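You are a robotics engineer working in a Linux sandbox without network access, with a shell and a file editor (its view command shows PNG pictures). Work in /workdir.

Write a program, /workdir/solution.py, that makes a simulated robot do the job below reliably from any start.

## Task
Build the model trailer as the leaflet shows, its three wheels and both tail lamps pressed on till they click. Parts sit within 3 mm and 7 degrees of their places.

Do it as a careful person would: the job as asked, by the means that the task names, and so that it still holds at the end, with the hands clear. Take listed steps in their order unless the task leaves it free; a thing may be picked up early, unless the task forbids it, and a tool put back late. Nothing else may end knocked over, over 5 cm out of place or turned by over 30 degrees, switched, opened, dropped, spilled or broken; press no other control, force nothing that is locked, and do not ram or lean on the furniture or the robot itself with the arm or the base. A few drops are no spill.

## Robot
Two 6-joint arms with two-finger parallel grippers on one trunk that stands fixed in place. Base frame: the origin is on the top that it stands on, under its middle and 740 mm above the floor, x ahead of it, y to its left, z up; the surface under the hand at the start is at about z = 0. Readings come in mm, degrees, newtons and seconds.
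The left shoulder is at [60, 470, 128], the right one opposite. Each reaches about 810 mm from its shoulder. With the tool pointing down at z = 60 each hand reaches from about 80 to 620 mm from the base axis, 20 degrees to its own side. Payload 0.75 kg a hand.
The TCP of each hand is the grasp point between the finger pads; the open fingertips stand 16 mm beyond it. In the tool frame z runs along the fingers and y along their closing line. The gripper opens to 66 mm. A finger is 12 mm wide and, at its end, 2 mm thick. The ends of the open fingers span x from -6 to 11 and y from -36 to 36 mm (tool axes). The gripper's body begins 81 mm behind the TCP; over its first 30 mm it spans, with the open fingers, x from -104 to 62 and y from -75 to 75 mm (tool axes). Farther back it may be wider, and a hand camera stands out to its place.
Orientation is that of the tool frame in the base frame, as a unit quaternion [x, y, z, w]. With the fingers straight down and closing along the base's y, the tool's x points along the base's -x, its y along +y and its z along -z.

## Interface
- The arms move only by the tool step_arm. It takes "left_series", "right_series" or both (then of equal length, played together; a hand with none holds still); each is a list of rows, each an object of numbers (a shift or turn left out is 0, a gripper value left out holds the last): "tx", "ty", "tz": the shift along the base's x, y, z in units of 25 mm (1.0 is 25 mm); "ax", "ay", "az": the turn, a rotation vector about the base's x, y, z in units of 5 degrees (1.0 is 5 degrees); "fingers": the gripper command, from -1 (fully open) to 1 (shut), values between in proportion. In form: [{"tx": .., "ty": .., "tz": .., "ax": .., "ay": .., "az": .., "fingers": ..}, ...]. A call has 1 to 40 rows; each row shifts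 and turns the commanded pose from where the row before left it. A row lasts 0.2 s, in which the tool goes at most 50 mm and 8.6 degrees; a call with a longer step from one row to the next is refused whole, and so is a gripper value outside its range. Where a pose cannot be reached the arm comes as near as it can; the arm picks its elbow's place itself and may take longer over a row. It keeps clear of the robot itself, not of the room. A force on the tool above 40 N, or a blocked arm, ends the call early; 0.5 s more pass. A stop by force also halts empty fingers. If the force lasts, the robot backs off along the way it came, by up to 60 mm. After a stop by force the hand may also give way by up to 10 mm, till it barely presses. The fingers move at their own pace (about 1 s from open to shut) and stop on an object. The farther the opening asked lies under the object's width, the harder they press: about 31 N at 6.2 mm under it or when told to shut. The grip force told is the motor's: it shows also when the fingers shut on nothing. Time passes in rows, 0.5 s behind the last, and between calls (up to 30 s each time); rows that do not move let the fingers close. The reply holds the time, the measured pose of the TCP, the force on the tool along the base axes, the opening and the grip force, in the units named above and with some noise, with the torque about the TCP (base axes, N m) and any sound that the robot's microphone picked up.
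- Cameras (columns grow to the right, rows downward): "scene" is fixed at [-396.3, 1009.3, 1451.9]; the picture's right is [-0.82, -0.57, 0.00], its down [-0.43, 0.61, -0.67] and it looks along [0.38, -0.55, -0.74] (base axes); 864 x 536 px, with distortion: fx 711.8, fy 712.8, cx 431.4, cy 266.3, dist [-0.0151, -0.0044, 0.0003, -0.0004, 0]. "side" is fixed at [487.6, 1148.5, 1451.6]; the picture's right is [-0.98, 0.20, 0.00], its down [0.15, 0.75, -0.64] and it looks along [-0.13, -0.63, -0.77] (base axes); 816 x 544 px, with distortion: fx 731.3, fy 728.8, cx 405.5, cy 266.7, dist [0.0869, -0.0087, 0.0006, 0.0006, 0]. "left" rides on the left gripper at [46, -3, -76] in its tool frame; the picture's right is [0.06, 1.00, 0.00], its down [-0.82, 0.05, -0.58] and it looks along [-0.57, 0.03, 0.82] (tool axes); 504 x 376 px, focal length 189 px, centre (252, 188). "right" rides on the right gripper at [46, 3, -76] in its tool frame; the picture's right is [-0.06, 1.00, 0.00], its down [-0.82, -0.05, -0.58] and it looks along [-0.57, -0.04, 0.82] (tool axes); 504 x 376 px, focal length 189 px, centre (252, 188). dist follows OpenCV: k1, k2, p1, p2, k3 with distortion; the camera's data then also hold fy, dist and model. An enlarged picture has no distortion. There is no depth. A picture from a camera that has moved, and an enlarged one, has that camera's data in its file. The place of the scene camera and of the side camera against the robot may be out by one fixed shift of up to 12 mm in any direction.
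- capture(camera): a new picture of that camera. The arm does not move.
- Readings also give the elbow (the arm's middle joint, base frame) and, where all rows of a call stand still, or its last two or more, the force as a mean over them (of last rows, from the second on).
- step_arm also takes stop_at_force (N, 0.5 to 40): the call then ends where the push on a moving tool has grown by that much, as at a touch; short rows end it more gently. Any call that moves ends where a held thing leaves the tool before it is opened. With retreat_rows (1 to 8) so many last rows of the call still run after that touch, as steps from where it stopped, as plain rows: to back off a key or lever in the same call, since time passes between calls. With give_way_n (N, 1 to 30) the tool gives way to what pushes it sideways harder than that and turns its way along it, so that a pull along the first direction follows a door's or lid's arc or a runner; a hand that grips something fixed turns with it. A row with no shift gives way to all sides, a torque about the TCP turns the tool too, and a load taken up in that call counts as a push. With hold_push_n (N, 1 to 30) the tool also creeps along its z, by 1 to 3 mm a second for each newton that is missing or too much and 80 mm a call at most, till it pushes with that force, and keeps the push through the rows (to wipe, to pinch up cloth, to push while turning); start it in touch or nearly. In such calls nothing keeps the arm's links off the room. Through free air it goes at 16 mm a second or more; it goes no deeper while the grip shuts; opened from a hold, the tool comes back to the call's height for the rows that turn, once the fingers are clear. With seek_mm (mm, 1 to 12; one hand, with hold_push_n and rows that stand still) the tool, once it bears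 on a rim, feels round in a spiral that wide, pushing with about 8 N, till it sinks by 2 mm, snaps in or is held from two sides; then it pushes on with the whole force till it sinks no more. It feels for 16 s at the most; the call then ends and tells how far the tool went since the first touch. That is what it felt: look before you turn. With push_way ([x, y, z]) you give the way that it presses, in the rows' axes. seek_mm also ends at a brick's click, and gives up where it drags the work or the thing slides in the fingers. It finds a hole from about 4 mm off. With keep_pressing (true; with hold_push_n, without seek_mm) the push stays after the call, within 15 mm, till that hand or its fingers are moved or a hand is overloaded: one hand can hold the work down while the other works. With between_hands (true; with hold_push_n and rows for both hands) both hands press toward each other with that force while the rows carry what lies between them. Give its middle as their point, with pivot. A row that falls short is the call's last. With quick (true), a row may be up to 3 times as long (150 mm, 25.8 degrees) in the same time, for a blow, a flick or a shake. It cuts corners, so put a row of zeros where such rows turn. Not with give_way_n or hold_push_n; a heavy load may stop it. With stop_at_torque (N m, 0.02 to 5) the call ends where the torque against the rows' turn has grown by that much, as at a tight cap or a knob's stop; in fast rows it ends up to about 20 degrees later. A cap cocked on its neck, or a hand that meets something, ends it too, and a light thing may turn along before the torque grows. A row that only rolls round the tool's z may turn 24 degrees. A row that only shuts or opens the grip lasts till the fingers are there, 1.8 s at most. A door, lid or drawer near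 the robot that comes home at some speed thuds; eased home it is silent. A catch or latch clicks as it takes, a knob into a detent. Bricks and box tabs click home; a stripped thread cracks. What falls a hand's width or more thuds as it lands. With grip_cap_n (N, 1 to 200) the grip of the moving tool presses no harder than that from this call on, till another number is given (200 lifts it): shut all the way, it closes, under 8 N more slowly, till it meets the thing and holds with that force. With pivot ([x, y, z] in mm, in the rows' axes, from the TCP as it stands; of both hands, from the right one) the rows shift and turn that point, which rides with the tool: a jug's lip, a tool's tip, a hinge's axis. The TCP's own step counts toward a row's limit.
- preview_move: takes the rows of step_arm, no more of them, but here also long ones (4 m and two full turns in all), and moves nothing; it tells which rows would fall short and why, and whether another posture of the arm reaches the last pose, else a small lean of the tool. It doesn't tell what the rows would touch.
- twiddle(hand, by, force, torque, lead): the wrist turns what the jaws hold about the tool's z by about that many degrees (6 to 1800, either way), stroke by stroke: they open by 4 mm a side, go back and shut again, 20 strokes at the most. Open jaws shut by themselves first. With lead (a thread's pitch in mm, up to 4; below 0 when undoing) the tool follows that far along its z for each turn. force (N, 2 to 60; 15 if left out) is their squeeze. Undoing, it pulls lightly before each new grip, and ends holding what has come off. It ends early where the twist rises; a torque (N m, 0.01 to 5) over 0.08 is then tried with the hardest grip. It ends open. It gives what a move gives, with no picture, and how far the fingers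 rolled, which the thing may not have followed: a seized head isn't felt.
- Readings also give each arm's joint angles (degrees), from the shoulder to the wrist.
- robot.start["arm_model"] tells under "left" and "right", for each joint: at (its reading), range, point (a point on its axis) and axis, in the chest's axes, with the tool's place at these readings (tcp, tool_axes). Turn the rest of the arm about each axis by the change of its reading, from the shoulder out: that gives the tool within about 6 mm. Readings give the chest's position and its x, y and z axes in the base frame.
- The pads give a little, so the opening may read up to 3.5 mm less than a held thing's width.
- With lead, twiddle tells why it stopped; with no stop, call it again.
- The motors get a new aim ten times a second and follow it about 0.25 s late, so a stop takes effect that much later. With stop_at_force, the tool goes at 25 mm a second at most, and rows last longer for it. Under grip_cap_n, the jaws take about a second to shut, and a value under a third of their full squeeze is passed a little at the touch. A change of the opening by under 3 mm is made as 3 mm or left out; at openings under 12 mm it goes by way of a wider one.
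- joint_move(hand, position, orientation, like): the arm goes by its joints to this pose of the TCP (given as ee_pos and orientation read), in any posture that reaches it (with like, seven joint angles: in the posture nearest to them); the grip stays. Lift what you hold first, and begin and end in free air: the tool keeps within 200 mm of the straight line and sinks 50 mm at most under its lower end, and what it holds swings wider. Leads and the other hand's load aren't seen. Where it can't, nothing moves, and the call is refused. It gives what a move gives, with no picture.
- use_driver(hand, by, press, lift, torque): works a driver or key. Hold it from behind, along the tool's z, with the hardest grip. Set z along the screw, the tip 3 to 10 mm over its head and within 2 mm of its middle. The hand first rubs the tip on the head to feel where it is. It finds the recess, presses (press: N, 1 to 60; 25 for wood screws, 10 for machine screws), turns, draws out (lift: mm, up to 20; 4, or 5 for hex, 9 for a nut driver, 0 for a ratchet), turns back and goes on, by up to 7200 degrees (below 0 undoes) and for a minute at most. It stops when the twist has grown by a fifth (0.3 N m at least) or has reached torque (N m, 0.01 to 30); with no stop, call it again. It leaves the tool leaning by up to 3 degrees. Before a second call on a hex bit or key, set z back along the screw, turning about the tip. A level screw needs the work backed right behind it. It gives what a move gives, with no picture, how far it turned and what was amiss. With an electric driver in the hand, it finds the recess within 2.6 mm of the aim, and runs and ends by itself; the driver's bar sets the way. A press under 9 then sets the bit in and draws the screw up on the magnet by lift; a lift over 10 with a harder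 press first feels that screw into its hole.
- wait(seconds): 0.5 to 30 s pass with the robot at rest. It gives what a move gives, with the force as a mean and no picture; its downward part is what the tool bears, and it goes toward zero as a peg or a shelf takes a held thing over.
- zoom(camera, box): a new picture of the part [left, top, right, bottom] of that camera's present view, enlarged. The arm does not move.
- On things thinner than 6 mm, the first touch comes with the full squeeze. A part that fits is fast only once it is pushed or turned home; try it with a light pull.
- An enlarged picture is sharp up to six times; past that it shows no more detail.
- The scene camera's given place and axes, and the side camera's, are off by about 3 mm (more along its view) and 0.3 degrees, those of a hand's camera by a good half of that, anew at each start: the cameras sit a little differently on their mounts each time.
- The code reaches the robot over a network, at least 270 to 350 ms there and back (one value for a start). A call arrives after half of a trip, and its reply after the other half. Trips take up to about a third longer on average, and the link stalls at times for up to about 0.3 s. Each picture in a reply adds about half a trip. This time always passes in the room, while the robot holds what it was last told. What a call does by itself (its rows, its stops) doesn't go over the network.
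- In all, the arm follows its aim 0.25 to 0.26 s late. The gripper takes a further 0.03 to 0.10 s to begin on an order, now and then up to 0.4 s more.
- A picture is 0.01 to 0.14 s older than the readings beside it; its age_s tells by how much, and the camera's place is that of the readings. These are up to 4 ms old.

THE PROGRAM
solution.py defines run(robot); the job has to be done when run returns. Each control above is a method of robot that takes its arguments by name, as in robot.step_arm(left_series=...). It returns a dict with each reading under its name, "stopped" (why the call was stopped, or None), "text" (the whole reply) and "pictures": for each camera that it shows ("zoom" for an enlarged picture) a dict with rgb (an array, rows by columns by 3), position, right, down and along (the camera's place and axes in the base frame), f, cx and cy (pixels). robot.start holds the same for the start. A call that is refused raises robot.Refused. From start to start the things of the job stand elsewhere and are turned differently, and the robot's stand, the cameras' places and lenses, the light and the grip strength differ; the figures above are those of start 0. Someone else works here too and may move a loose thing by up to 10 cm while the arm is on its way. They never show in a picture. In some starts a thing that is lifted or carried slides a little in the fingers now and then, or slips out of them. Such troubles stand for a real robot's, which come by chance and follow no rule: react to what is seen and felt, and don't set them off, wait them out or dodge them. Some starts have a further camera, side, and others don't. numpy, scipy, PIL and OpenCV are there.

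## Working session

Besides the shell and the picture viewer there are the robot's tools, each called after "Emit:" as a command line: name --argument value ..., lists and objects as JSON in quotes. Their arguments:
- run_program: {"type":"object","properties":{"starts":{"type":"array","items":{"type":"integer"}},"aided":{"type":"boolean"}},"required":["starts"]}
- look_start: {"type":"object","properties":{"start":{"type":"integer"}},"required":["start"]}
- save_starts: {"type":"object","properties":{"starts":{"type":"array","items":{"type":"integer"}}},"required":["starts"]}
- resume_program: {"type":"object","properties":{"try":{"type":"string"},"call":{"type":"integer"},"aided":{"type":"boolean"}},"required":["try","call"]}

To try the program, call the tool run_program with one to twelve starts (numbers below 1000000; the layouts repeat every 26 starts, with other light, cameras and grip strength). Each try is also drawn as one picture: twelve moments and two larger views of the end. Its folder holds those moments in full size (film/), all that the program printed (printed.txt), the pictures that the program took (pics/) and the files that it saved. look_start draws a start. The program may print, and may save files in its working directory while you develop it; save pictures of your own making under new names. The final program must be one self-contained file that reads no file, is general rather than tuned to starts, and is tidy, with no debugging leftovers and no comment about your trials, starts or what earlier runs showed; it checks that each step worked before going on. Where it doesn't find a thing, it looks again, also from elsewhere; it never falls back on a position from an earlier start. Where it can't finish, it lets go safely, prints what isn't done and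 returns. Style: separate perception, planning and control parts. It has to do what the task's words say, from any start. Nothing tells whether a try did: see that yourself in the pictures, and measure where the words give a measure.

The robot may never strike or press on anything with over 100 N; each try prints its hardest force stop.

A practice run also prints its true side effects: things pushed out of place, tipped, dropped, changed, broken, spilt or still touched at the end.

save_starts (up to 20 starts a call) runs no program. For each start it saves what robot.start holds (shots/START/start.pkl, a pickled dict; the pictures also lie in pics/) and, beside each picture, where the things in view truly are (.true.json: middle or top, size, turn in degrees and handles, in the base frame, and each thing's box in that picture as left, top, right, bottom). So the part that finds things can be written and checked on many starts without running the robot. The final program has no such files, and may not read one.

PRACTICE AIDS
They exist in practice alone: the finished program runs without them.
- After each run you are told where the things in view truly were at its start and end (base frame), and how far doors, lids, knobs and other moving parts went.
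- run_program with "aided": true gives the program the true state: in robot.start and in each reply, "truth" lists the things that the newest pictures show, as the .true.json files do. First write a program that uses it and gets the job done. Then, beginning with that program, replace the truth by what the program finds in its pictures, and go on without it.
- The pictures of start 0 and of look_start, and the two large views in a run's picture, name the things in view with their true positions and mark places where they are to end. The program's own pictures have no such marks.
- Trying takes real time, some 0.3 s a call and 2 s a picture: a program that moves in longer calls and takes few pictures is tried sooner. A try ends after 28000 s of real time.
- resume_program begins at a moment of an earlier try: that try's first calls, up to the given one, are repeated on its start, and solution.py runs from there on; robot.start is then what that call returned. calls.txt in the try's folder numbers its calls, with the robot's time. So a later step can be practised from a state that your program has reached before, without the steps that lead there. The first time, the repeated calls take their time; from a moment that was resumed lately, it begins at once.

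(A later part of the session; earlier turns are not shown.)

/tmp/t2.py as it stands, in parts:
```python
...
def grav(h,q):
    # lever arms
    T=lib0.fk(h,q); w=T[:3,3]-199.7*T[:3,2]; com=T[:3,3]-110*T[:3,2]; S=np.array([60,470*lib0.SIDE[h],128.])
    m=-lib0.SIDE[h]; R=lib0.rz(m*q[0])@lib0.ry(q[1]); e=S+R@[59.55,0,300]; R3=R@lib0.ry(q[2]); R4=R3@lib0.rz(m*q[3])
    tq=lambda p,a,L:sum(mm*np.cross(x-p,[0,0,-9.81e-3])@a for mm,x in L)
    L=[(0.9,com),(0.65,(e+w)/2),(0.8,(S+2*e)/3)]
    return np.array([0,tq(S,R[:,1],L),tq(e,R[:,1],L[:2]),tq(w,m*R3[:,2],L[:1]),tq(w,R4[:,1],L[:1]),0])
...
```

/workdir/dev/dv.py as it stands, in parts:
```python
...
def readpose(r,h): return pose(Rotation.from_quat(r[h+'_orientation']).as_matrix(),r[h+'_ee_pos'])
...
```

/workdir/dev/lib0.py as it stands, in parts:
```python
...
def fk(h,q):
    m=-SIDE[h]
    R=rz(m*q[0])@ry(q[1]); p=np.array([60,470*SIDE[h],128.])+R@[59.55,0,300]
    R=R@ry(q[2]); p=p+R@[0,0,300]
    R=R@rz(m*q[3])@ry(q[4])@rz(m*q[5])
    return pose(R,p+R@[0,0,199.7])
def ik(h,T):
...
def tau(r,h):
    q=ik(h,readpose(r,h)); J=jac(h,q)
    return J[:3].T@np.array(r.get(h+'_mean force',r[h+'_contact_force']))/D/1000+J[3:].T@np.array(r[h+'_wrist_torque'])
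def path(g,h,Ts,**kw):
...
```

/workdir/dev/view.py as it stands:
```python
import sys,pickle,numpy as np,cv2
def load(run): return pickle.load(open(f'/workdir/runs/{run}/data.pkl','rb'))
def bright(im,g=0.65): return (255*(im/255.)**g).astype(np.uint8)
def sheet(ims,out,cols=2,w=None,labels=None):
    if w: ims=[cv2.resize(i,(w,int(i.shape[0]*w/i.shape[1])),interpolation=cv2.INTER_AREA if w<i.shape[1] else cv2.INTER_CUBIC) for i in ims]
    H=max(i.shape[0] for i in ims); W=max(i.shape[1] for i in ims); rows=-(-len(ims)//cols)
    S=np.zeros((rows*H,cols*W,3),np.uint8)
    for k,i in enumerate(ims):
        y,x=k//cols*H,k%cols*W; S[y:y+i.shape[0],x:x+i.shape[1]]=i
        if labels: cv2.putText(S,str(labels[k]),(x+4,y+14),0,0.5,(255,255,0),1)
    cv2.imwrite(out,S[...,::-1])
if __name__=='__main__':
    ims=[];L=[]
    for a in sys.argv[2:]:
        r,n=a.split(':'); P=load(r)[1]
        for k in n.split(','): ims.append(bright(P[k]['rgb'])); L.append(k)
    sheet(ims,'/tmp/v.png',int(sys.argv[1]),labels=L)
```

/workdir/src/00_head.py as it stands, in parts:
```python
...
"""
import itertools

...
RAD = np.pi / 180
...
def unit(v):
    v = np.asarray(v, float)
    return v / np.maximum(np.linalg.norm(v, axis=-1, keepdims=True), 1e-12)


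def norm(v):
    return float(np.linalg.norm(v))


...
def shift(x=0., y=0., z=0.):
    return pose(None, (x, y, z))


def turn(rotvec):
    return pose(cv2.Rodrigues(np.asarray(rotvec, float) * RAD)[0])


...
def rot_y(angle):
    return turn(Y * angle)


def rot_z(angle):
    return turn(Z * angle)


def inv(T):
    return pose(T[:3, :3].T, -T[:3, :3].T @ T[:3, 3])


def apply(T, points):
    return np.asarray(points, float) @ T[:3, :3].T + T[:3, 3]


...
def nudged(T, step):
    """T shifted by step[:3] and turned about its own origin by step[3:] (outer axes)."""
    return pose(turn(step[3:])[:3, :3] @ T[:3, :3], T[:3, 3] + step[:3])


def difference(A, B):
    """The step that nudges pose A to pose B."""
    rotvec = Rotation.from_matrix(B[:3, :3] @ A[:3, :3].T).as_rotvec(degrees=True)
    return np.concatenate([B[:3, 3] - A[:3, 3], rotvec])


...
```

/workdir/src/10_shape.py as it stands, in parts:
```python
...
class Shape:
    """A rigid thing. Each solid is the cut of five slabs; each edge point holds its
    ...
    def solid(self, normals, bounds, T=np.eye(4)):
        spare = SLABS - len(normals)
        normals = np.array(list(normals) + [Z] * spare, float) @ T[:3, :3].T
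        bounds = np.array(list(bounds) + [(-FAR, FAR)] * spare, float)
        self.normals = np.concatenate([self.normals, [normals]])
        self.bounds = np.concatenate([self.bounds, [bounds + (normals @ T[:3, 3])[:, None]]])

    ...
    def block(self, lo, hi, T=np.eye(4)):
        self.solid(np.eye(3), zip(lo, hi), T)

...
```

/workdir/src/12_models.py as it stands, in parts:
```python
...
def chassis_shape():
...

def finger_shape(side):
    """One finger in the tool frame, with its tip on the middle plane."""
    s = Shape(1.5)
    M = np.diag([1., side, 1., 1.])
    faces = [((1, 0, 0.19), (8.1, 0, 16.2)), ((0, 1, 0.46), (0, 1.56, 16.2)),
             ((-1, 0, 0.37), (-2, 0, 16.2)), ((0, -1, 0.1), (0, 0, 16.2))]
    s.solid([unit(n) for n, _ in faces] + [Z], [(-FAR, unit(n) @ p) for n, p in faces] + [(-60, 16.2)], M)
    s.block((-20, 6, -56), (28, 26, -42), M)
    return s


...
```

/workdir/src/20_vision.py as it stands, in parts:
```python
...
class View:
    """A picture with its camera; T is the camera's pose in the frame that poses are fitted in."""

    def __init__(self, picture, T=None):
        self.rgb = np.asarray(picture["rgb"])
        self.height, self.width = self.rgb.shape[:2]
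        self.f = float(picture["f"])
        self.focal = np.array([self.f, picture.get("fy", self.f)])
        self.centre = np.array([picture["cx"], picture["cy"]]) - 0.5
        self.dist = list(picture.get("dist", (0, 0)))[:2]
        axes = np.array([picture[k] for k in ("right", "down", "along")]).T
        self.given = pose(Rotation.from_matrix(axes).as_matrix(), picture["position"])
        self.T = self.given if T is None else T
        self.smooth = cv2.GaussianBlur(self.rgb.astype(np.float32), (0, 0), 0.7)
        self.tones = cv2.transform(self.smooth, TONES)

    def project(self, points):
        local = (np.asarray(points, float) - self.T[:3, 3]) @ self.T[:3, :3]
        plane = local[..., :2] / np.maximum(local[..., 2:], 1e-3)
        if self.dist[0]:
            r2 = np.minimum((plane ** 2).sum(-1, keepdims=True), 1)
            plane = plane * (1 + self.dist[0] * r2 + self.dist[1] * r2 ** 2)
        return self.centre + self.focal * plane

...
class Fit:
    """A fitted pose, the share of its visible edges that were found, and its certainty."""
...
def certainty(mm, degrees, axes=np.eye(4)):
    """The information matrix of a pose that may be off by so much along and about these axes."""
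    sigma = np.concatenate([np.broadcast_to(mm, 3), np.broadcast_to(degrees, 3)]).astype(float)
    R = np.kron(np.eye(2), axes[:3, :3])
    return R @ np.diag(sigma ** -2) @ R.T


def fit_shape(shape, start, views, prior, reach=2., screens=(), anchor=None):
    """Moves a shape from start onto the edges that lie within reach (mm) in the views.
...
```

```bash
cd /workdir
cat > /tmp/t3.py <<'E'
exec(open('/tmp/t2.py').read().split('for (run,h)')[0])
for run in ['008_start4','008_start7','008_start15','007_start4']:
    L,P=load(run)
    for h in ('left','right'):
        prev=None;D=[];pc=None
        for k,c,r in L:
            if k=='mark' or r is None or 'left_ee_pos' not in r: continue
            q=(lib0.ik(h,readpose(r,h))+np.delete(r[h+'_joint angles'],2))/2; qc=lib0.ik(h,c[h])
            if prev is not None and k=='jm' and np.abs(qc-pc).max()>1e-6 and np.abs(q-qc).max()<3: D.append((qc-q,q-prev,grav(h,q)))
            prev=q;pc=qc
        if len(D)<10: continue
        D=np.array(D); print(run,h,len(D))
        for j in range(6):
            e,m,g=D[:,:,j].T; o=''
            for lo,hi in((0.2,4),(4,400)):
                s=(abs(m)>lo)&(abs(m)<hi)
                if s.sum()<5: continue
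                A=np.c_[np.sign(m),np.ones(len(m)),(g-g[s].mean())*(lo>1)][s]; x=np.linalg.lstsq(A,e[s],rcond=None)[0]
                o+=f'  n={s.sum():2d} db {x[0]:.2f} off {x[1]:5.2f} g {g[s].mean():5.2f} slope {x[2]:6.3f} sd {np.std(A@x-e[s]):.3f} |'
            print('  j',j+1,o)
E
python /tmp/t3.py
```

```text
008_start4 left 41
  j 1   n=10 db 0.28 off  0.01 g  0.00 slope  0.000 sd 0.055 |  n=20 db 0.30 off -0.04 g  0.00 slope  0.000 sd 0.090 |
  j 2   n=15 db 0.84 off -1.32 g  7.14 slope  0.000 sd 0.239 |  n=17 db 0.66 off -1.00 g  6.30 slope -0.155 sd 0.191 |
  j 3   n=10 db 0.29 off -0.41 g  3.54 slope  0.000 sd 0.131 |  n=16 db 0.55 off -0.48 g  3.59 slope -0.260 sd 0.202 |
  j 4   n=17 db 0.16 off -0.02 g  0.00 slope  0.000 sd 0.123 |  n=16 db 0.01 off  0.07 g -0.01 slope -1.304 sd 0.109 |
  j 5   n=21 db 0.06 off -0.13 g  0.08 slope  0.000 sd 0.253 |  n=15 db 0.11 off -0.10 g  0.13 slope -0.327 sd 0.147 |
  j 6   n= 8 db 0.23 off -0.04 g  0.00 slope  0.000 sd 0.167 |  n=20 db 0.40 off -0.02 g  0.00 slope  0.000 sd 0.186 |
008_start4 right 48
  j 1   n=15 db 0.26 off -0.03 g  0.00 slope  0.000 sd 0.084 |  n=26 db 0.29 off -0.02 g  0.00 slope  0.000 sd 0.099 |
  j 2   n=15 db 0.68 off -0.99 g  5.68 slope  0.000 sd 0.157 |  n=20 db 0.49 off -0.70 g  4.62 slope -0.119 sd 0.153 |
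  j 3   n=20 db 0.38 off -0.50 g  3.38 slope  0.000 sd 0.239 |  n=17 db 0.53 off -0.55 g  3.48 slope -0.115 sd 0.128 |
  j 4   n=18 db 0.12 off  0.03 g -0.00 slope  0.000 sd 0.156 |  n=22 db 0.15 off -0.02 g  0.01 slope -0.665 sd 0.166 |
  j 5   n=20 db 0.05 off  0.00 g  0.10 slope  0.000 sd 0.116 |  n=20 db 0.08 off -0.06 g  0.07 slope -0.565 sd 0.140 |
  j 6   n=11 db 0.38 off  0.00 g  0.00 slope  0.000 sd 0.157 |  n=28 db 0.46 off  0.01 g  0.00 slope  0.000 sd 0.198 |
008_start7 left 41
  j 1   n=11 db 0.26 off -0.05 g  0.00 slope  0.000 sd 0.139 |  n=20 db 0.25 off  0.01 g  0.00 slope  0.000 sd 0.075 |
  j 2   n=16 db 0.63 off -1.10 g  5.79 slope  0.000 sd 0.170 |  n=15 db 0.58 off -0.78 g  4.88 slope -0.141 sd 0.154 |
  j 3   n=10 db 0.28 off -0.44 g  3.39 slope  0.000 sd 0.249 |  n=15 db 0.50 off -0.57 g  3.53 slope  0.018 sd 0.160 |
  j 4   n=19 db 0.10 off -0.00 g  0.00 slope  0.000 sd 0.137 |  n=17 db 0.43 off  0.05 g -0.01 slope  0.221 sd 0.321 |
  j 5   n=18 db 0.09 off -0.11 g  0.10 slope  0.000 sd 0.174 |  n=16 db 0.06 off -0.03 g  0.13 slope -0.544 sd 0.194 |
  j 6   n=10 db 0.15 off -0.03 g  0.00 slope  0.000 sd 0.265 |  n=20 db 0.33 off  0.08 g  0.00 slope  0.000 sd 0.377 |
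008_start7 right 48
  j 1   n=14 db 0.26 off  0.01 g  0.00 slope  0.000 sd 0.063 |  n=28 db 0.32 off  0.02 g  0.00 slope  0.000 sd 0.117 |
  j 2   n=15 db 0.62 off -1.13 g  5.38 slope  0.000 sd 0.358 |  n=20 db 0.51 off -0.74 g  4.80 slope -0.127 sd 0.197 |
  j 3   n=18 db 0.28 off -0.52 g  3.45 slope  0.000 sd 0.246 |  n=19 db 0.49 off -0.54 g  3.51 slope -0.011 sd 0.134 |
  j 4   n=21 db 0.06 off -0.05 g -0.00 slope  0.000 sd 0.117 |  n=22 db 0.04 off -0.00 g  0.01 slope -1.396 sd 0.180 |
  j 5   n=24 db 0.07 off -0.09 g  0.11 slope  0.000 sd 0.174 |  n=18 db 0.10 off -0.07 g  0.06 slope -1.019 sd 0.154 |
  j 6   n=14 db 0.23 off  0.08 g  0.00 slope  0.000 sd 0.194 |  n=28 db 0.45 off  0.06 g  0.00 slope  0.000 sd 0.227 |
008_start15 left 39
  j 1   n= 8 db 0.27 off -0.02 g  0.00 slope  0.000 sd 0.111 |  n=17 db 0.29 off  0.06 g  0.00 slope  0.000 sd 0.078 |
  j 2   n=12 db 0.90 off -1.19 g  7.06 slope  0.000 sd 0.113 |  n=15 db 0.62 off -0.91 g  5.74 slope -0.113 sd 0.177 |
  j 3   n=11 db 0.28 off -0.62 g  3.53 slope  0.000 sd 0.269 |  n=14 db 0.59 off -0.50 g  3.57 slope -0.549 sd 0.136 |
  j 4   n=19 db 0.15 off  0.02 g  0.00 slope  0.000 sd 0.163 |  n=13 db 0.50 off  0.17 g -0.01 slope  0.538 sd 0.431 |
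  j 5   n=19 db 0.01 off -0.10 g  0.11 slope  0.000 sd 0.213 |  n=15 db 0.16 off -0.07 g  0.12 slope -0.833 sd 0.116 |
  j 6   n= 9 db 0.24 off  0.01 g  0.00 slope  0.000 sd 0.217 |  n=17 db 0.46 off  0.00 g  0.00 slope  0.000 sd 0.426 |
008_start15 right 46
  j 1   n=14 db 0.29 off  0.01 g  0.00 slope  0.000 sd 0.064 |  n=25 db 0.29 off -0.04 g  0.00 slope  0.000 sd 0.090 |
  j 2   n=14 db 0.65 off -1.03 g  5.22 slope  0.000 sd 0.172 |  n=18 db 0.54 off -0.62 g  4.04 slope -0.136 sd 0.162 |
  j 3   n=17 db 0.46 off -0.54 g  3.54 slope  0.000 sd 0.151 |  n=15 db 0.64 off -0.55 g  3.43 slope -0.350 sd 0.132 |
  j 4   n=15 db 0.01 off -0.02 g -0.00 slope  0.000 sd 0.115 |  n=20 db 0.40 off -0.08 g  0.01 slope  0.207 sd 0.296 |
  j 5   n=21 db 0.12 off -0.11 g  0.11 slope  0.000 sd 0.204 |  n=19 db 0.14 off -0.09 g  0.09 slope -0.570 sd 0.152 |
  j 6   n=13 db 0.18 off  0.11 g  0.00 slope  0.000 sd 0.154 |  n=25 db 0.38 off  0.01 g  0.00 slope  0.000 sd 0.341 |
```

```bash
cd /workdir && cat > /tmp/t4.py <<'E'
exec(open('/tmp/t2.py').read().split('for (run,h)')[0])
for run,h in [('008_start4','right'),('008_start7','left')]:
    L,P=load(run)
    i=[k for k,l in enumerate(L) if l[0]=='mark' and l[1]==h][0]
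    prev=None
    for k,c,r in L[i-1:i+17]:
        if k=='mark': continue
        q=(lib0.ik(h,readpose(r,h))+np.delete(r[h+'_joint angles'],2))/2; qc=lib0.ik(h,c[h])
        if prev is not None: print('dq',q-prev,'lead',qc-q,'tau',lib0.tau(r,h),'cart',difference(readpose(r,h),c[h])[:3])
        else: print(q)
        prev=q
E
python /tmp/t4.py
```

```text
[56.29 17.53 85.87  0.1  66.11  0.24]
dq [-0.58  0.44  0.    0.27 -0.08 -0.08] lead [-0.38 -0.38 -1.    0.31  0.01 -0.36] tau [0.54 0.61 2.74 0.21 1.7  0.08] cart [4.36 2.62 8.98]
dq [ 1.01  0.23  0.18 -0.72  0.08 -0.62] lead [ 0.13 -0.61  0.11 -0.12 -0.4  -0.45] tau [ 0.09 -1.49 -0.89  0.21 -0.06  0.15] cart [-0.23  0.96  4.38]
dq [ 0.09 -0.02 -0.5  -0.76 -1.09  0.71] lead [ 0.3  -1.76 -1.05 -0.17 -0.16  0.54] tau [-0.63  1.92  1.43 -0.22  0.31 -0.09] cart [ 1.06  5.24 21.18]
dq [ 0.01 -0.4  -0.14  0.58  0.99  0.1 ] lead [-0.31 -1.7  -0.55  0.3   0.07 -0.48] tau [ 0.36  0.59 -1.59  0.15 -1.46  0.07] cart [ 2.51  0.68 17.19]
dq [-0.3   0.62  0.91  0.01 -0.85 -0.27] lead [-0.23 -0.19 -0.41  0.12  0.27 -0.48] tau [ 0.51 -1.45 -1.18  0.21 -0.19  0.13] cart [ 1.95 -0.11  3.82]
dq [-0.83 -0.31 -0.6  -0.13 -0.02  0.11] lead [-0.36 -1.79 -1.14  0.1  -0.11  0.04] tau [-0.1   2.42  1.41 -0.04 -0.01 -0.1 ] cart [ 5.15  2.59 21.73]
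dq [1.2  0.4  0.31 1.26 0.74 0.82] lead [ 0.17 -0.48  0.08  0.17  0.    0.24] tau [-0.13 -1.39 -1.26 -0.23 -0.36 -0.16] cart [-1.88  0.84  3.57]
dq [-0.18  0.09 -0.7  -0.48 -1.28 -1.91] lead [-0.21 -1.39 -1.37 -0.16  0.13 -0.21] tau [0.2  1.95 2.01 0.24 0.73 0.15] cart [ 5.2   3.39 19.72]
dq [-0.23 -0.08 -0.02  0.36  0.88 -0.07] lead [-0.35 -0.46 -0.7   0.32  0.19 -0.09] tau [ 0.49  0.1   0.74  0.12  0.43 -0.  ] cart [2.87 1.11 7.81]
dq [ 0.38  0.01 -0.07  0.43 -0.82  1.37] lead [ 0.18 -1.62 -0.63  0.13 -0.2   0.3 ] tau [-0.24  1.21 -0.29 -0.25 -0.65 -0.15] cart [ 0.    3.97 17.88]
dq [-1.26 -0.01 -0.02  0.21  0.51  0.31] lead [-0.11 -1.64 -0.8  -0.09  0.09  0.71] tau [-0.18  1.49  0.39 -0.28 -0.41 -0.16] cart [ 2.9   1.75 18.59]
dq [ 0.38 -0.03  0.2  -1.25  0.07  0.27] lead [ 0.38 -0.71 -0.12 -0.44  0.03  0.34] tau [ 0.04 -1.16 -2.14  0.03 -1.15 -0.04] cart [-1.16  1.19  6.54]
dq [-0.1   0.6   0.61 -0.42  0.72 -0.91] lead [-0.37 -0.43 -0.02  0.13  0.05 -0.43] tau [ 0.37 -1.73 -1.15  0.34 -0.15  0.18] cart [ 2.3  -1.6   3.63]
dq [ 0.02 -0.12 -1.11  0.5   0.92 -0.43] lead [-0.03 -1.76 -1.14  0.03  0.12 -0.29] tau [0.27 2.75 1.75 0.15 0.09 0.13] cart [ 2.64  3.75 21.01]
dq [ 0.52 -0.27 -0.22  1.   -2.57  0.03] lead [ 0.18 -1.68 -0.34  0.26 -0.17 -0.26] tau [-0.61  0.33 -2.34 -0.31 -1.81 -0.02] cart [-0.8   2.76 16.46]
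dq [ 0.47 -0.42  1.51 -0.59  2.18  0.57] lead [ 0.21 -1.8   0.07 -0.04  0.01  0.15] tau [-0.16 -0.09 -2.95 -0.05 -2.18 -0.05] cart [-1.68  0.64 14.38]
[68.   16.01 88.28  0.1  64.9  -0.5 ]
dq [-0.02  1.73 -1.26  1.21 -0.04 -0.02] lead [ 0.26 -0.54 -0.87  0.04 -0.5   0.29] tau [ 0.02  0.91  3.53 -0.1   2.28 -0.03] cart [-0.19 -6.13  9.8 ]
dq [ 0.51 -0.47  0.49 -2.38  0.58  0.07] lead [ 0.39 -1.69 -0.15 -0.35  0.25  0.57] tau [-0.29  0.02 -3.05 -0.1  -2.31 -0.05] cart [-2.11 -0.44 14.35]
dq [-0.38 -0.02 -0.05  0.91 -1.43  0.15] lead [-0.23 -0.54 -0.83  0.02 -0.17  0.02] tau [ 0.12  0.37  1.67 -0.01  1.13  0.01] cart [ 3.5  -3.25  9.63]
dq [-0.19 -0.43  0.61 -0.41  0.83  1.47] lead [-0.29 -1.68 -0.1  -0.09  0.05  0.28] tau [ 0.34  0.33 -2.7   0.12 -2.17 -0.05] cart [ 2.77  0.92 14.38]
dq [ 0.97  0.07  0.06 -0.06 -0.49  0.13] lead [ 0.25 -0.37 -0.79 -0.04 -0.44  0.13] tau [-0.17  0.35  2.32 -0.13  1.62 -0.07] cart [-0.17 -5.68  8.  ]
dq [-0.31 -0.34 -0.09  1.16  1.16 -0.08] lead [-0.32 -1.86 -0.46  0.3  -0.24  0.05] tau [ 0.39  1.18 -0.18 -0.03 -0.69 -0.11] cart [ 2.38 -1.77 18.14]
dq [-0.98 -0.04  0.02 -1.72 -0.01  0.02] lead [-0.3  -0.57 -0.97 -0.12 -0.14 -0.16] tau [0.08 0.27 1.89 0.17 1.31 0.08] cart [ 4.45 -3.4  10.3 ]
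dq [ 0.62  0.03  0.37  1.07 -0.52 -0.21] lead [ 0.19 -1.41 -0.2   0.15 -0.02 -0.25] tau [-0.14 -0.36 -2.86 -0.1  -1.81  0.05] cart [-1.71 -1.3  12.61]
dq [-0.33  0.74  0.07  0.75 -0.6  -0.06] lead [-0.37 -0.47 -0.73  0.24 -0.37 -0.03] tau [ 0.23  0.41  2.34 -0.06  1.59 -0.08] cart [ 3.86 -3.63  8.12]
dq [-0.05 -0.87 -0.03  0.33  1.61 -0.56] lead [-0.23 -1.81 -0.19  0.14  0.07 -0.47] tau [ 0.28  0.13 -2.59  0.13 -2.01  0.06] cart [ 1.52  0.23 15.58]
dq [-0.03 -0.4   0.03 -0.19 -0.05 -0.81] lead [-0.04 -1.63 -0.85 -0.1  -0.   -0.23] tau [ 0.39  1.73  0.12  0.3  -0.62  0.13] cart [ 2.05 -2.93 18.11]
dq [ 0.03  0.6  -0.02  0.41 -1.82  0.06] lead [-0.19 -0.34 -0.35  0.22 -0.23  0.31] tau [-0.24 -1.31 -0.65 -0.2   0.18 -0.07] cart [ 1.91 -1.88  4.89]
dq [ 0.96  0.03 -0.02 -2.37  1.38  1.47] lead [ 0.21 -1.01 -0.97 -0.23 -0.05  0.15] tau [-0.25  1.28  2.41 -0.07  1.12 -0.09] cart [ 0.68 -4.6  13.89]
dq [ 0.02  0.97 -0.08  0.1   0.5  -1.37] lead [ 0.06 -0.59 -0.68  0.34 -0.26 -0.61] tau [0.07 0.68 3.05 0.02 1.82 0.04] cart [ 0.17 -4.46  8.69]
dq [-0.01 -1.21  0.01  0.21 -1.01 -0.4 ] lead [ 0.08 -1.86 -0.2  -0.11 -0.43  0.1 ] tau [-0.32  0.18 -2.02 -0.09 -1.46 -0.  ] cart [ 0.53 -2.11 16.53]
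dq [ 0.02 -0.1  -0.3  -0.41 -0.59  0.07] lead [-0.23 -1.41 -1.18 -0.18 -0.18  0.35] tau [ 0.07  1.5   1.64  0.07  0.65 -0.07] cart [ 4.52 -4.39 18.69]
```

```bash
cd /workdir && ls runs/007_start4 runs/006_start3; cat > /tmp/t5.py <<'E'
exec(open('/workdir/dev/dv.py').read())
import lib0
for run in ['007_start4']:
    L,P=load(run); pc=None;pt=0
    for k,c,r in L:
        if k=='mark': print('mark',c); continue
        for h in('left','right'):
            if pc is not None and np.abs(c[h]-pc[h]).max()>1e-9: print(k,h[0],'dt %.1f'%(r['time']-pt),'step',difference(pc[h],c[h])[:3].round(0),'err',difference(c[h],readpose(r,h)))
        pc=c;pt=r['time']
E
python /tmp/t5.py | tail -75
```

```text
runs/006_start3:
calls.txt
data.pkl
film
film.png
pics
printed.txt
solution.py

runs/007_start4:
calls.txt
data.pkl
film
film.png
out.txt
pics
printed.txt
solution.py
```

```bash
cd /workdir && cat runs/007_start4/solution.py runs/007_start4/out.txt | cut -c1-220 | head -90; head -12 runs/007_start4/calls.txt | cut -c1-200
```

```text
import sys; sys.path.insert(0,'/workdir/dev')
from lib0 import *
def run(robot):
    np.set_printoptions(precision=2,suppress=True,linewidth=200)
    g=Rig(robot); h='left'
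    q0=ik(h,pose(rz(-64)@DOWN,[280,20,190])); g.move(left=fk(h,q0))
    A=np.array([.8,2,2,1,1,1])*np.array([1,1,1,1,1,1])
    def test(name,f,n=10):
        P=[];Q=[];t=g.r['time']
        for i in range(n):
            r=f(); P.append(r[h+'_ee_pos']); Q.append((Rot.from_quat(r[h+'_orientation'])*Rot.from_matrix(fk(h,q0)[:3,:3]).inv()).as_rotvec(degrees=True))
        P=np.array(P)-fk(h,q0)[:3,3]; P=P@rz(-64)
        open('out.txt','a').write(f"{name} mean {P.mean(0)} sd {P.std(0)} rot {np.mean(Q,0)} {np.std(Q,0)} dt {(g.r['time']-t)/n:.1f}\n {P.T}\n")
    F=lambda ks,**kw:(lambda:path(g,h,[fk(h,q0-A*k) for k in ks],**kw))
    test('plain',F([1,1,1,.5,0]))
    test('zeros',F([1,1,1,.5,0,0,0,0,0]))
    test('slow',F([1,1,1,.5,.3,.2,.1,.06,.03,.02,.01,0]))
    test('stopforce',F([1,1,1,.5,0],stop_at_force=40))
    test('giveway',F([1,1,1,.5,0],give_way_n=30))
    def jm():
        for q in (q0-A,q0):
            T=fk(h,q); r=robot.joint_move(hand=h,position=T[:3,3].tolist(),orientation=Rot.from_matrix(T[:3,:3]).as_quat().tolist()); g.rec('jm',r)
        return r
    test('jm',jm,8); print(g.r['text'][:300])
    g.save()
plain mean [-0.29  3.15  1.74] sd [0.31 0.38 0.41] rot [-0.46 -0.4   0.01] [0.06 0.11 0.05] dt 1.9
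 [[ 0.02  0.37 -0.71 -0.39 -0.08 -0.52 -0.52 -0.21 -0.56 -0.25]
 [ 2.77  3.04  3.79  3.53  3.71  3.04  3.04  3.22  2.72  2.68]
 [ 2.1   1.9   1.6   1.9   2.    0.7   1.8   1.8   2.2   1.4 ]]
zeros mean [-0.61  2.74 -0.61] sd [0.55 0.31 0.83] rot [-0.22 -0.28 -0.  ] [0.14 0.09 0.06] dt 2.7
 [[-1.05 -1.01 -1.32 -0.61 -0.92 -0.25 -0.11  0.46 -0.12 -1.19]
 [ 2.63  2.94  2.31  3.08  2.45  2.9   2.28  3.    3.17  2.58]
 [-0.6   0.   -1.    0.4  -2.3   0.1   0.2  -0.2  -1.2  -1.5 ]]
slow mean [-0.69  3.13 -2.12] sd [0.5  0.44 1.25] rot [-0.5  -0.31  0.12] [0.27 0.17 0.09] dt 3.3
 [[-0.34 -0.16 -0.56 -1.96 -0.75 -1.02 -0.39 -0.88 -0.57 -0.25]
 [ 2.72  3.08  2.28  3.96  3.26  3.17  2.86  3.21  3.62  3.13]
 [-0.5  -1.3  -1.8  -4.9  -3.8  -2.1  -1.1  -2.4  -1.5  -1.8 ]]
stopforce mean [ 0.39  3.96 -1.41] sd [0.21 0.51 0.43] rot [-0.75 -0.53 -0.02] [0.14 0.14 0.1 ] dt 3.7
 [[ 0.45  0.27  0.11  0.37  0.72  0.36 -0.04  0.59  0.49  0.54]
 [ 4.12  3.98  2.73  3.27  4.21  4.39  4.02  4.17  4.43  4.3 ]
 [-1.6  -0.6  -1.6  -1.1  -1.4  -1.2  -2.   -0.9  -1.8  -1.9 ]]
giveway mean [ 0.16  4.21 -1.96] sd [0.41 0.21 0.47] rot [-0.76 -0.52  0.08] [0.1  0.09 0.1 ] dt 1.9
 [[ 0.85  0.5   0.54  0.41 -0.04 -0.44 -0.45 -0.08  0.36  0.  ]
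 [ 4.26  4.21  4.52  3.81  4.47  4.11  4.33  3.93  4.16  4.34]
 [-1.   -1.4  -2.1  -1.6  -2.2  -2.1  -2.3  -1.9  -2.7  -2.3 ]]
jm mean [ 0.36  3.51 -3.94] sd [0.2  0.19 0.22] rot [0.39 0.13 0.15] [0.08 0.12 0.11] dt 2.2
 [[ 0.01  0.64  0.14  0.46  0.55  0.28  0.46  0.37]
 [ 3.67  3.14  3.71  3.45  3.4   3.76  3.45  3.49]
 [-4.3  -4.   -3.9  -4.1  -3.7  -4.1  -3.8  -3.6 ]]
1 3.5 s step_arm
2 5.4 s step_arm
3 7.2 s step_arm
4 9.1 s step_arm
5 10.9 s step_arm
6 12.8 s step_arm
7 14.7 s step_arm
8 16.5 s step_arm
9 18.4 s step_arm
10 20.2 s step_arm
11 22.1 s step_arm
12 24.9 s step_arm
```

```bash
cd /workdir && rm -f /tmp/v.png && cat > /tmp/t6.py <<'E'
exec(open('/workdir/dev/dv.py').read())
ims=[]
for n in (0,5,9,12):
    s=pickle.load(open(f'shots/{n}/start.pkl','rb'))
    for c in('scene','side'):
        v=View(s['pictures'][c]); im=bright(v.rgb).copy(); k=3
        im=cv2.resize(im,None,fx=k,fy=k,interpolation=cv2.INTER_CUBIC)
        P=v.project([(520,200,0),(520,-200,0),(620,-200,250),(620,200,250)])*k
        cv2.polylines(im,[P.astype(np.int32)],True,(255,0,255),1)
        P=v.project([(0,0,0),(0,0,600)])*k; cv2.polylines(im,[P.astype(np.int32)],True,(255,0,255),1)
        x,y=(v.project((480,0,80))*k).astype(int); x=np.clip(x,450,im.shape[1]-450); y=np.clip(y,400,im.shape[0]-400)
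        ims.append(im[y-400:y+400,x-450:x+450])
sheet(ims,'/tmp/v.png',4,w=450)
E
python /tmp/t6.py
```

```text
(no output)
```

View /tmp/v.png

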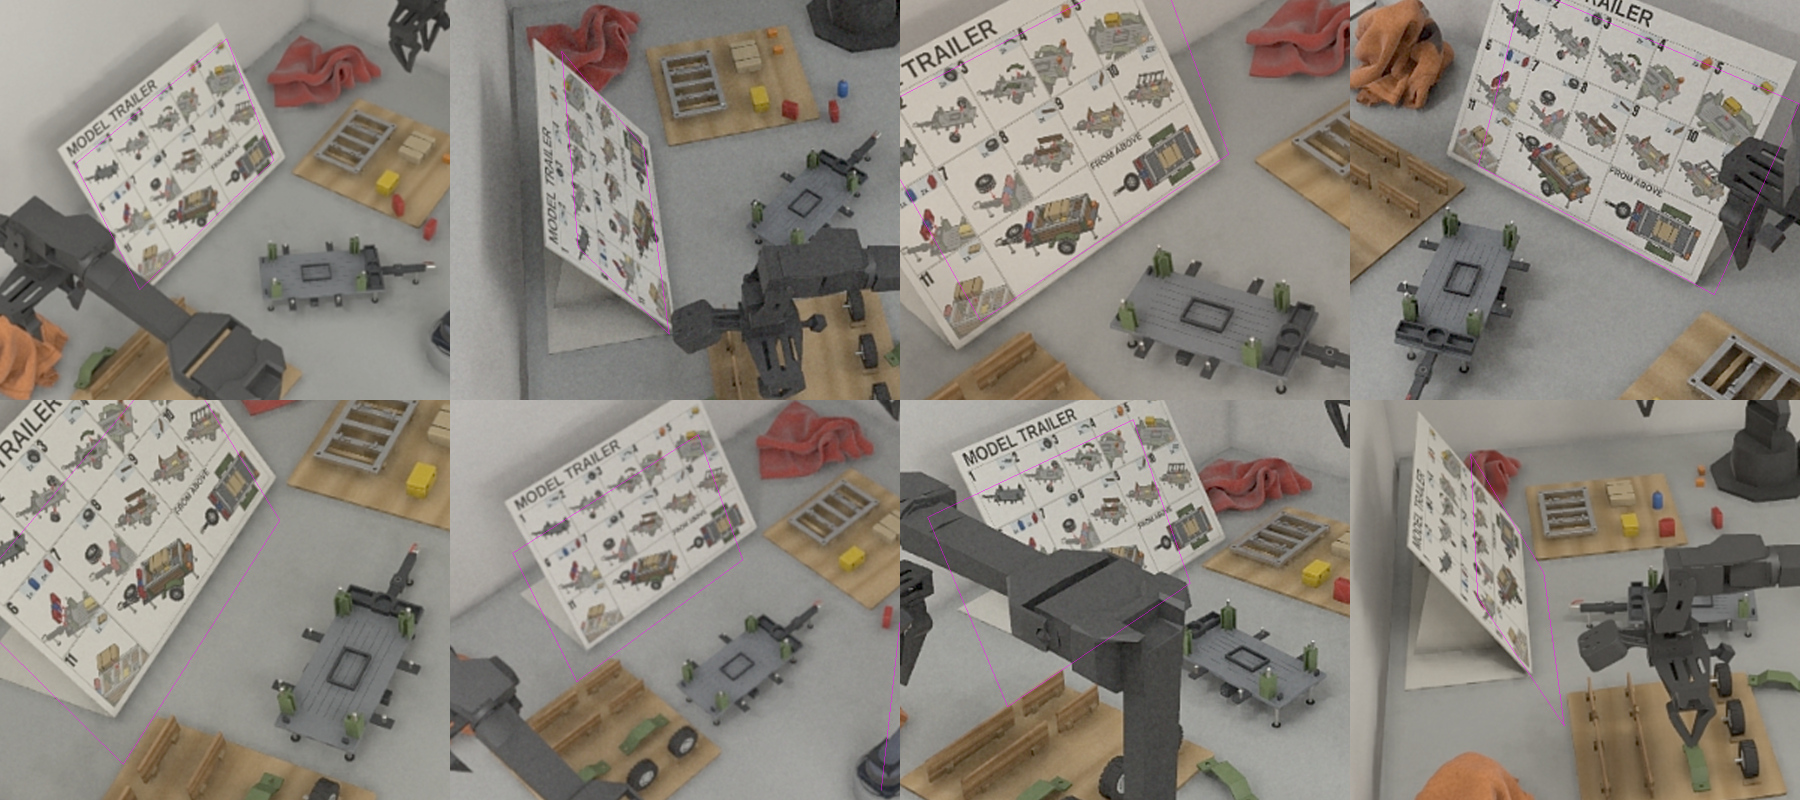

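```bash
cd /workdir && cat > src/05_kin.py <<'E'
# =============================================================================
# The arm's build
# =============================================================================

JOINT_AXES = (Z, Y, Y, Z, Y, Z)
LINKS = [shift(*p) for p in ((0, 0, 0), (59.55, 0, 300), (0, 0, 300), (0, 0, 0), (0, 0, 0), (0, 0, 199.7))]
# The joints' ranges, less the stretched elbow and the straight wrist.
JOINT_RANGES = np.array([(-170, 170), (-100, 66), (30, 172), (-170, 170), (12, 122), (-171, 171)])


def chain(shoulder, q):
    """The tool's pose at these joint angles, with each joint's place and axis."""
    T, places, axes = shift(*shoulder), [], []
    for angle, axis, link in zip(q, JOINT_AXES, LINKS):
        places.append(T[:3, 3])
        axes.append(T[:3, :3] @ axis)
        T = T @ turn(axis * angle) @ link
    return T, np.array(places), np.array(axes)


def joints_for(shoulder, T):
    """The joint angles that give this tool pose, or come nearest to it."""
    wrist = apply(T, -LINKS[5][:3, 3]) - shoulder
    upper, fore = norm(LINKS[1][:3, 3]), LINKS[2][2, 3]
    crank = np.arcsin(LINKS[1][0, 3] / upper)
    bend = np.arccos(np.clip((wrist @ wrist - upper ** 2 - fore ** 2) / (2 * upper * fore), -1, 0.99))
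    lean = np.arctan2(norm(wrist[:2]), wrist[2]) - np.arctan2(fore * np.sin(bend), upper + fore * np.cos(bend))
    q = np.array([np.arctan2(wrist[1], wrist[0]), lean - crank, bend + crank]) / RAD
    M = (rot_z(q[0]) @ rot_y(q[1] + q[2])).T @ T
    hand = np.arctan2(M[1, 2], M[0, 2]), np.arccos(np.clip(M[2, 2], -1, 1)), np.arctan2(M[2, 1], -M[2, 0])
    return np.concatenate([q, np.array(hand) / RAD])


def leeway(q):
    """How far the joints are from the ends of their ranges."""
    return min((q - JOINT_RANGES[:, 0]).min(), (JOINT_RANGES[:, 1] - q).min())


def joint_loads(shoulder, q, force=np.zeros(3)):
    """The torques (N m) of the arm's weight on its joints, and those that a force of the tool takes."""
    T, places, axes = chain(shoulder, q)

    def torques(point, load, count=6):
        return (np.cross(point - places, load) * axes).sum(1) / 1000 * (np.arange(6) < count)

    weight = (torques(apply(T, -110 * Z), -8.8 * Z) + torques(places[2:4].mean(0), -6.4 * Z, 3)
              + torques((places[1] + 2 * places[2]) / 3, -7.8 * Z, 2))
    return weight, torques(apply(T, 10 * Z), force)


E
cat > src/40_control.py <<'E'
# =============================================================================
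# Control: moving soft arms with friction to where they should be
# =============================================================================

OPEN = 66.
SOFTNESS = np.array([0.3, 0.17, 0.15, 0.8, 0.7, 2.])
FRICTION = np.array([0.28, 0.27, 0.33, 0.15, 0.12, 0.42])
FRICTION_PER_LOAD = 0.07


class Trouble(Exception):
    """A step did not work out as it should."""


class Rig:
    """The link to the robot; every reply brings both arms up to date."""

    def __init__(self, robot):
        self.robot = robot
        self.left, self.right = self.arms = Arm(self, "left", 1), Arm(self, "right", -1)
        self.left.other, self.right.other = self.right, self.left
        self.clicks = 0

    def call(self, tool, **arguments):
        try:
            reply = getattr(self.robot, tool)(**arguments)
        except self.robot.Refused as refusal:
            raise Trouble(f"{tool} was refused: {refusal}") from refusal
        if "left_ee_pos" in reply:
            for arm in self.arms:
                arm.note(reply)
        self.clicks += "click" in reply["text"].lower()
        return reply


class Arm:
    """One arm. q holds the joint angles as read and aim those last commanded; poses are true ones,
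    as far as the calibration knows the errors of the readings."""

    def __init__(self, rig, name, side):
        self.rig, self.name, self.side = rig, name, side
        self.other = None
        self.shoulder = np.array([60., 470. * side, 128.])
        self.note(rig.robot.start)
        self.aim = self.q
        self.trim = np.zeros((2, 6))
        given = View(rig.robot.start["pictures"][name]).given
        self.calibration = Calibration(self.shoulder, inv(chain(self.shoulder, self.q)[0]) @ given)

    def note(self, reply):
        def reading(what):
            return np.array(reply[f"{self.name}_{what}"], float)

        read = pose(Rotation.from_quat(reading("orientation")).as_matrix(), reading("ee_pos"))
        self.q = joints_for(self.shoulder, read)
        self.gap = float(reading("finger_gap"))
        self.force = reading("contact_force")

    @property
    def tool(self):
        return self.calibration.tool(self.q)

    def joints(self, T):
        return self.calibration.joints(T)

    def command(self, q, way, force=np.zeros(3)):
        """The aim that brings the joints to q when they move this way (-1 to 1 each)."""
        weight, push = joint_loads(self.shoulder, q, force)
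        band = FRICTION + FRICTION_PER_LOAD * np.abs(weight - push)
        trim = self.trim[0] * (1 - way) / 2 + self.trim[1] * (1 + way) / 2
        return q + SOFTNESS * (push - weight) + way * band + trim

    def play(self, aims, gap=None, **options):
        """Takes the aim through these joint angles; tells why the robot stopped, if it did."""
        rows, reached = [], []
        last, before = self.aim, chain(self.shoulder, self.aim)[0]
        for aim in aims:
            step = difference(before, chain(self.shoulder, aim)[0])
            count = int(max(norm(step[:3]) / 45, norm(step[3:]) / 8)) + 1
            for q in np.linspace(last, aim, count + 1)[1:]:
                after = chain(self.shoulder, q)[0]
                step = difference(before, after) / np.repeat([25, 5], 3)
                rows.append(dict(zip(("tx", "ty", "tz", "ax", "ay", "az"), step.tolist())))
                reached.append(q)
                before = after
            last = aim
        if gap is not None:
            rows[0]["fingers"] = float(np.clip(1 - 2 * gap / OPEN, -1, 1))
        for k in range(0, len(rows), 40):
            stopped = self.rig.call("step_arm", **{f"{self.name}_series": rows[k:k + 40]}, **options)["stopped"]
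            if stopped:
                self.aim = self.command(self.q, np.zeros(6))
                return stopped
            self.aim = reached[k:k + 40][-1]
        return None

    def follow(self, path, gap=None, **options):
        """Moves through a list of joint angles."""
        ways = np.clip(np.diff([self.q] + list(path), axis=0) / 0.05, -1, 1)
        return self.play([self.command(q, way) for q, way in zip(path, ways)], gap, **options)

    def line(self, goal, step=10., gap=None, **options):
        """Moves the tool straight to a pose."""
        start = self.tool
        way = difference(start, goal)
        count = int(max(norm(way[:3]) / step, norm(way[3:]) / 6)) + 1
        shares = [min(0.5 / count, 1.5 / (norm(way) + 1e-6))] + list(np.arange(1, count + 1) / count)
        return self.follow([self.joints(nudged(start, way * share)) for share in shares], gap, **options)

    def set_aim(self, aim):
        T = chain(self.shoulder, aim)[0]
        self.rig.call("joint_move", hand=self.name, position=T[:3, 3].tolist(),
                      orientation=Rotation.from_matrix(T[:3, :3]).as_quat().tolist())
        self.aim = aim

    def inch(self, goal, learn=True):
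        """A small, exact step; the joints that move in it show how their friction is to be trimmed."""
        start, wanted = self.q, self.joints(goal)
        way = np.clip((wanted - start) / 0.03, -1, 1)
        self.set_aim(self.command(wanted, way))
        if learn:
            for row, sign in enumerate((-1, 1)):
                self.trim[row] += 0.4 * np.clip(wanted - self.q, -0.4, 0.4) * (way == sign)
        return difference(self.tool, goal)

    def settle(self, goal, mm=0.5, degrees=0.4, steps=8):
        """Inches the tool to a pose in free air."""
        for _ in range(steps):
            miss = self.inch(goal)
            if norm(miss[:3]) < mm and norm(miss[3:]) < degrees:
                return True
        return False

    def grip(self, gap):
        self.rig.call("step_arm", **{f"{self.name}_series": [{"fingers": float(np.clip(1 - 2 * gap / OPEN, -1, 1))}]})


E
cat > src/25_calib.py <<'E'
# =============================================================================
# Perception: where the hands and their cameras truly are
# =============================================================================

class Calibration:
    """The errors of an arm's readings: each joint's offset and its flex under load, and how
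    the hand camera sits off its given mount."""

    SPREAD = np.array([1, 0.6, 0.8, 3, 2, 5, 1e-3, 0.06, 0.1, 0.4, 0.4, 1e-3, 2, 2, 3, 0.25, 0.25, 0.25])

    def __init__(self, shoulder, given_mount):
        self.shoulder, self.given_mount = shoulder, given_mount
        self.errors = np.zeros(18)
        self.expected, self.spread = np.zeros(18), self.SPREAD.copy()

    def joint_errors(self, q):
        return self.errors[:6] + self.errors[6:12] * joint_loads(self.shoulder, q)[0]

    def tool(self, q):
        return chain(self.shoulder, q + self.joint_errors(q))[0]

    def joints(self, T):
        q = joints_for(self.shoulder, T)
        return q - self.joint_errors(q - self.errors[:6])

    @property
    def mount(self):
        return nudged(self.given_mount, self.errors[12:])

    def tool_in(self, view):
        """The true pose of the tool when the hand camera took this view."""
        return self.tool(joints_for(self.shoulder, view.given @ inv(self.given_mount)))

    def fit_mount(self, finger_views):
        """Finds the camera's place on the hand from (view, opening) pairs of the fingers."""
        views = {}
        for view, gap in finger_views:
            for side in FINGERS:
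                views.setdefault(side, []).append(view.moved(shift(0, -side * gap / 2) @ self.given_mount))
        prior = certainty(self.SPREAD[12:15], 0.02)
        T = np.eye(4)
        for reach in (4, 1.5, 1):
            fits = [fit_shape(FINGERS[side], T, views[side], prior, reach) for side in FINGERS]
            total = prior + sum(f.information for f in fits)
            T = nudged(T, np.linalg.solve(total, sum(f.information @ difference(T, f.T) for f in fits)))
        if min(f.support for f in fits) < 0.6:
            return False
        self.errors[12:15] = self.expected[12:15] = -T[:3, 3]
        self.spread[12:15] = 0.4
        return True


def calibrate(sightings, chassis):
    """Finds the errors that make all sightings show one level chassis. A sighting holds a
    calibration, a view and the chassis' fit in it. Gives the chassis and each sighting's misfit."""
    calibrations = list(dict.fromkeys(c for c, _, _ in sightings))
    floor = np.diag([0.2] * 3 + [0.05] * 3) ** 2
    weights = [np.linalg.cholesky(np.linalg.inv(np.linalg.inv(f.information) + floor)).T for _, _, f in sightings]

    def placed(x):
        return nudged(chassis, np.array([x[0], x[1], 0, 0, 0, x[2]]))

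    def misfits(x):
        for c, errors in zip(calibrations, x[3:].reshape(-1, 18)):
            c.errors = errors.copy()
        seen = [w @ difference(placed(x), c.tool_in(view) @ c.mount @ inv(view.T) @ f.T)
                for w, (c, view, f) in zip(weights, sightings)]
        return np.concatenate(seen + [(c.errors - c.expected) / c.spread for c in calibrations])

    x = np.concatenate([np.zeros(3)] + [c.errors for c in calibrations])
    for robust in (1e3, 4, 2, 2):
        now = misfits(x)
        slopes = np.array([(misfits(x + step) - now) / 1e-3 for step in 1e-3 * np.eye(len(x))])
        trust = np.ones(len(now))
        trust[:6 * len(sightings)] = 1 / (1 + (now[:6 * len(sightings)] / robust) ** 2)
        x = x - np.linalg.solve(slopes * trust @ slopes.T, slopes * trust @ now)
    return placed(x), np.linalg.norm(misfits(x)[:6 * len(sightings)].reshape(-1, 6), axis=1)


E
python - <<'E'
s=open('/workdir/src/20_vision.py').read()
s=s.replace('''    def project(self, points):''','''    def moved(self, T):
        """The same picture, with its camera at another pose."""
        view = copy.copy(self)
        view.T = T
        return view

    def project(self, points):''')
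s=s.replace("def __init__(self, picture, T=None):","def __init__(self, picture):").replace("self.T = self.given if T is None else T","self.T = self.given")
open('/workdir/src/20_vision.py','w').write(s)
s=open('/workdir/src/00_head.py').read()
s=s.replace("import itertools","import copy\nimport itertools")
open('/workdir/src/00_head.py','w').write(s)
s=open('/workdir/src/12_models.py').read()
a=s.index('def finger_shape'); 
s=s[:a]+'''TIP = 16.2


def finger_corners(back):
    """The corners of a finger's cross section, so far behind its tip."""
    x0, x1, y0, y1 = -2 - 0.37 * back, 8.1 + 0.19 * back, 0.1 * back, 1.56 + 0.46 * back
    return np.array([(x, y, TIP - back) for x, y in ((x1, y0), (x1, y1), (x0, y1), (x0, y0))])


def finger_shape(side):
    """One finger in the tool frame, with its tip on the middle plane."""
    s = Shape(1.5)
    M = np.diag([1., side, 1., 1.])
    tip, root = finger_corners(0), finger_corners(30)
    faces = unit(np.cross(root - tip, np.roll(tip, -1, 0) - tip))
    s.solid(list(faces) + [Z], [(-FAR, n @ p) for n, p in zip(faces, tip)] + [(-60, TIP)], M)
    s.block((-20, 6, -56), (28, 26, -42), M)
    for k in range(4):
        s.line(tip[k], root[k], faces[k - 1], faces[k], T=M)
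        s.line(tip[k - 1], tip[k], faces[k - 1], Z, T=M, weight=2)
    return s


def hand_shape():
    """The gripper's rail, its bracket and the wrist."""
    s = Shape()
    s.block((-25, -75, -112), (25, 75, -81))
    s.block((-104, -30, -140), (0, 30, -85))
    s.block((-35, -35, -230), (35, 35, -112))
    return s


CHASSIS = chassis_shape()
FINGERS = {side: finger_shape(side) for side in (1, -1)}
HAND = hand_shape()


'''
open('/workdir/src/12_models.py','w').write(s)
E
cat > /tmp/t7.py <<'E'
exec(open('/workdir/dev/dv.py').read())
out=pickle.load(open('/tmp/obs.pkl','rb'))
print(FINGERS[1].normals[0])
for run in ['008_start4','008_start7','008_start15']:
    L,P=load(run); S=[]
    for h,side in(('left',1),('right',-1)):
        p=P[h+'F0']; c=Calibration(np.array([60,470*side,128.]),inv(readpose(p['read'],h))@View(p).given)
        t=time.time(); ok=c.fit_mount([(View(P[f'{h}Fz{k}']),g) for k,g in((0,66),(2,19.8))]); print(run,h,ok,c.errors[12:15],time.time()-t)
        for o in out[run,h]:
            if 'C' in o[0]: v=View(P[o[0]]); S.append((c,v,Fit(o[1]@o[3],1,1,o[4])))
    t=time.time(); C,m=calibrate(S,o[5]); print(difference(o[5],C),m.round(1),time.time()-t)
    for c in dict.fromkeys(s[0] for s in S): print(c.errors)
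E
python /tmp/t7.py
```

```text
[[ 0.98  0.    0.19]
 [ 0.    0.91  0.42]
 [-0.94  0.    0.35]
 [ 0.   -1.   -0.1 ]
 [ 0.    0.    1.  ]]
008_start4 left True [-0.35  1.28  3.63] 0.07623958587646484
008_start4 right True [0.24 0.57 0.89] 0.056962013244628906
[0.2  1.35 0.   0.   0.   0.42] [2.9 1.8 2.1 2.7 1.8 1.1 1.3 1.1 1.6 1.6 2.8 3.3 2.9 1.5 2.7 1.9] 1.3528425693511963
[-0.43 -0.16  0.07  1.87  0.    1.57  0.    0.02 -0.   -0.03  0.16  0.    0.72  0.4   3.11 -0.11 -0.08  0.27]
[ 0.32  0.04 -0.34 -0.23 -0.32  1.5   0.   -0.01  0.03 -0.1   0.04  0.    0.48  0.35  0.45  0.02  0.09  0.08]
008_start7 left True [ 0.7  -2.58  0.33] 0.05162310600280762
008_start7 right True [ 0.63  0.84 -1.11] 0.05121302604675293
[-1.82  1.3   0.    0.    0.    0.11] [0.8 0.8 2.  1.7 1.8 1.6 0.7 0.8 3.7 3.5 5.1 4.  6.6 7.  3.6 3.8] 1.3949482440948486
[-0.96  0.05  0.01  2.09  0.08  5.49  0.   -0.01 -0.01  0.04 -0.01  0.    0.72 -1.34 -0.09  0.02  0.04 -0.38]
[ 0.23 -0.32 -0.74 -0.27  0.92  0.19  0.    0.03  0.04  0.22  0.46  0.    1.3   0.81 -1.28 -0.09  0.02  0.03]
008_start15 left True [-2.14  1.52  2.04] 0.05039262771606445
008_start15 right True [ 0.31  1.44 -3.38] 0.05075407028198242
[14.67  7.7   0.    0.    0.    3.04] [ 1.2  2.8  1.7  1.9  3.5  2.5  1.8  1.3  1.8  2.1  1.7  1.6  1.4 99.7 89. ] 1.3171038627624512
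[ 0.29 -0.02  0.25 -0.03  1.3  -2.63  0.   -0.01 -0.04  0.08 -0.22  0.   -1.33  0.71  1.54  0.06  0.24  0.23]
[ 0.33 -0.07 -0.33 -0.4   0.9   0.57  0.    0.03 -0.03 -0.38  0.07  0.    0.61  1.49 -3.64  0.29  0.09 -0.01]
```

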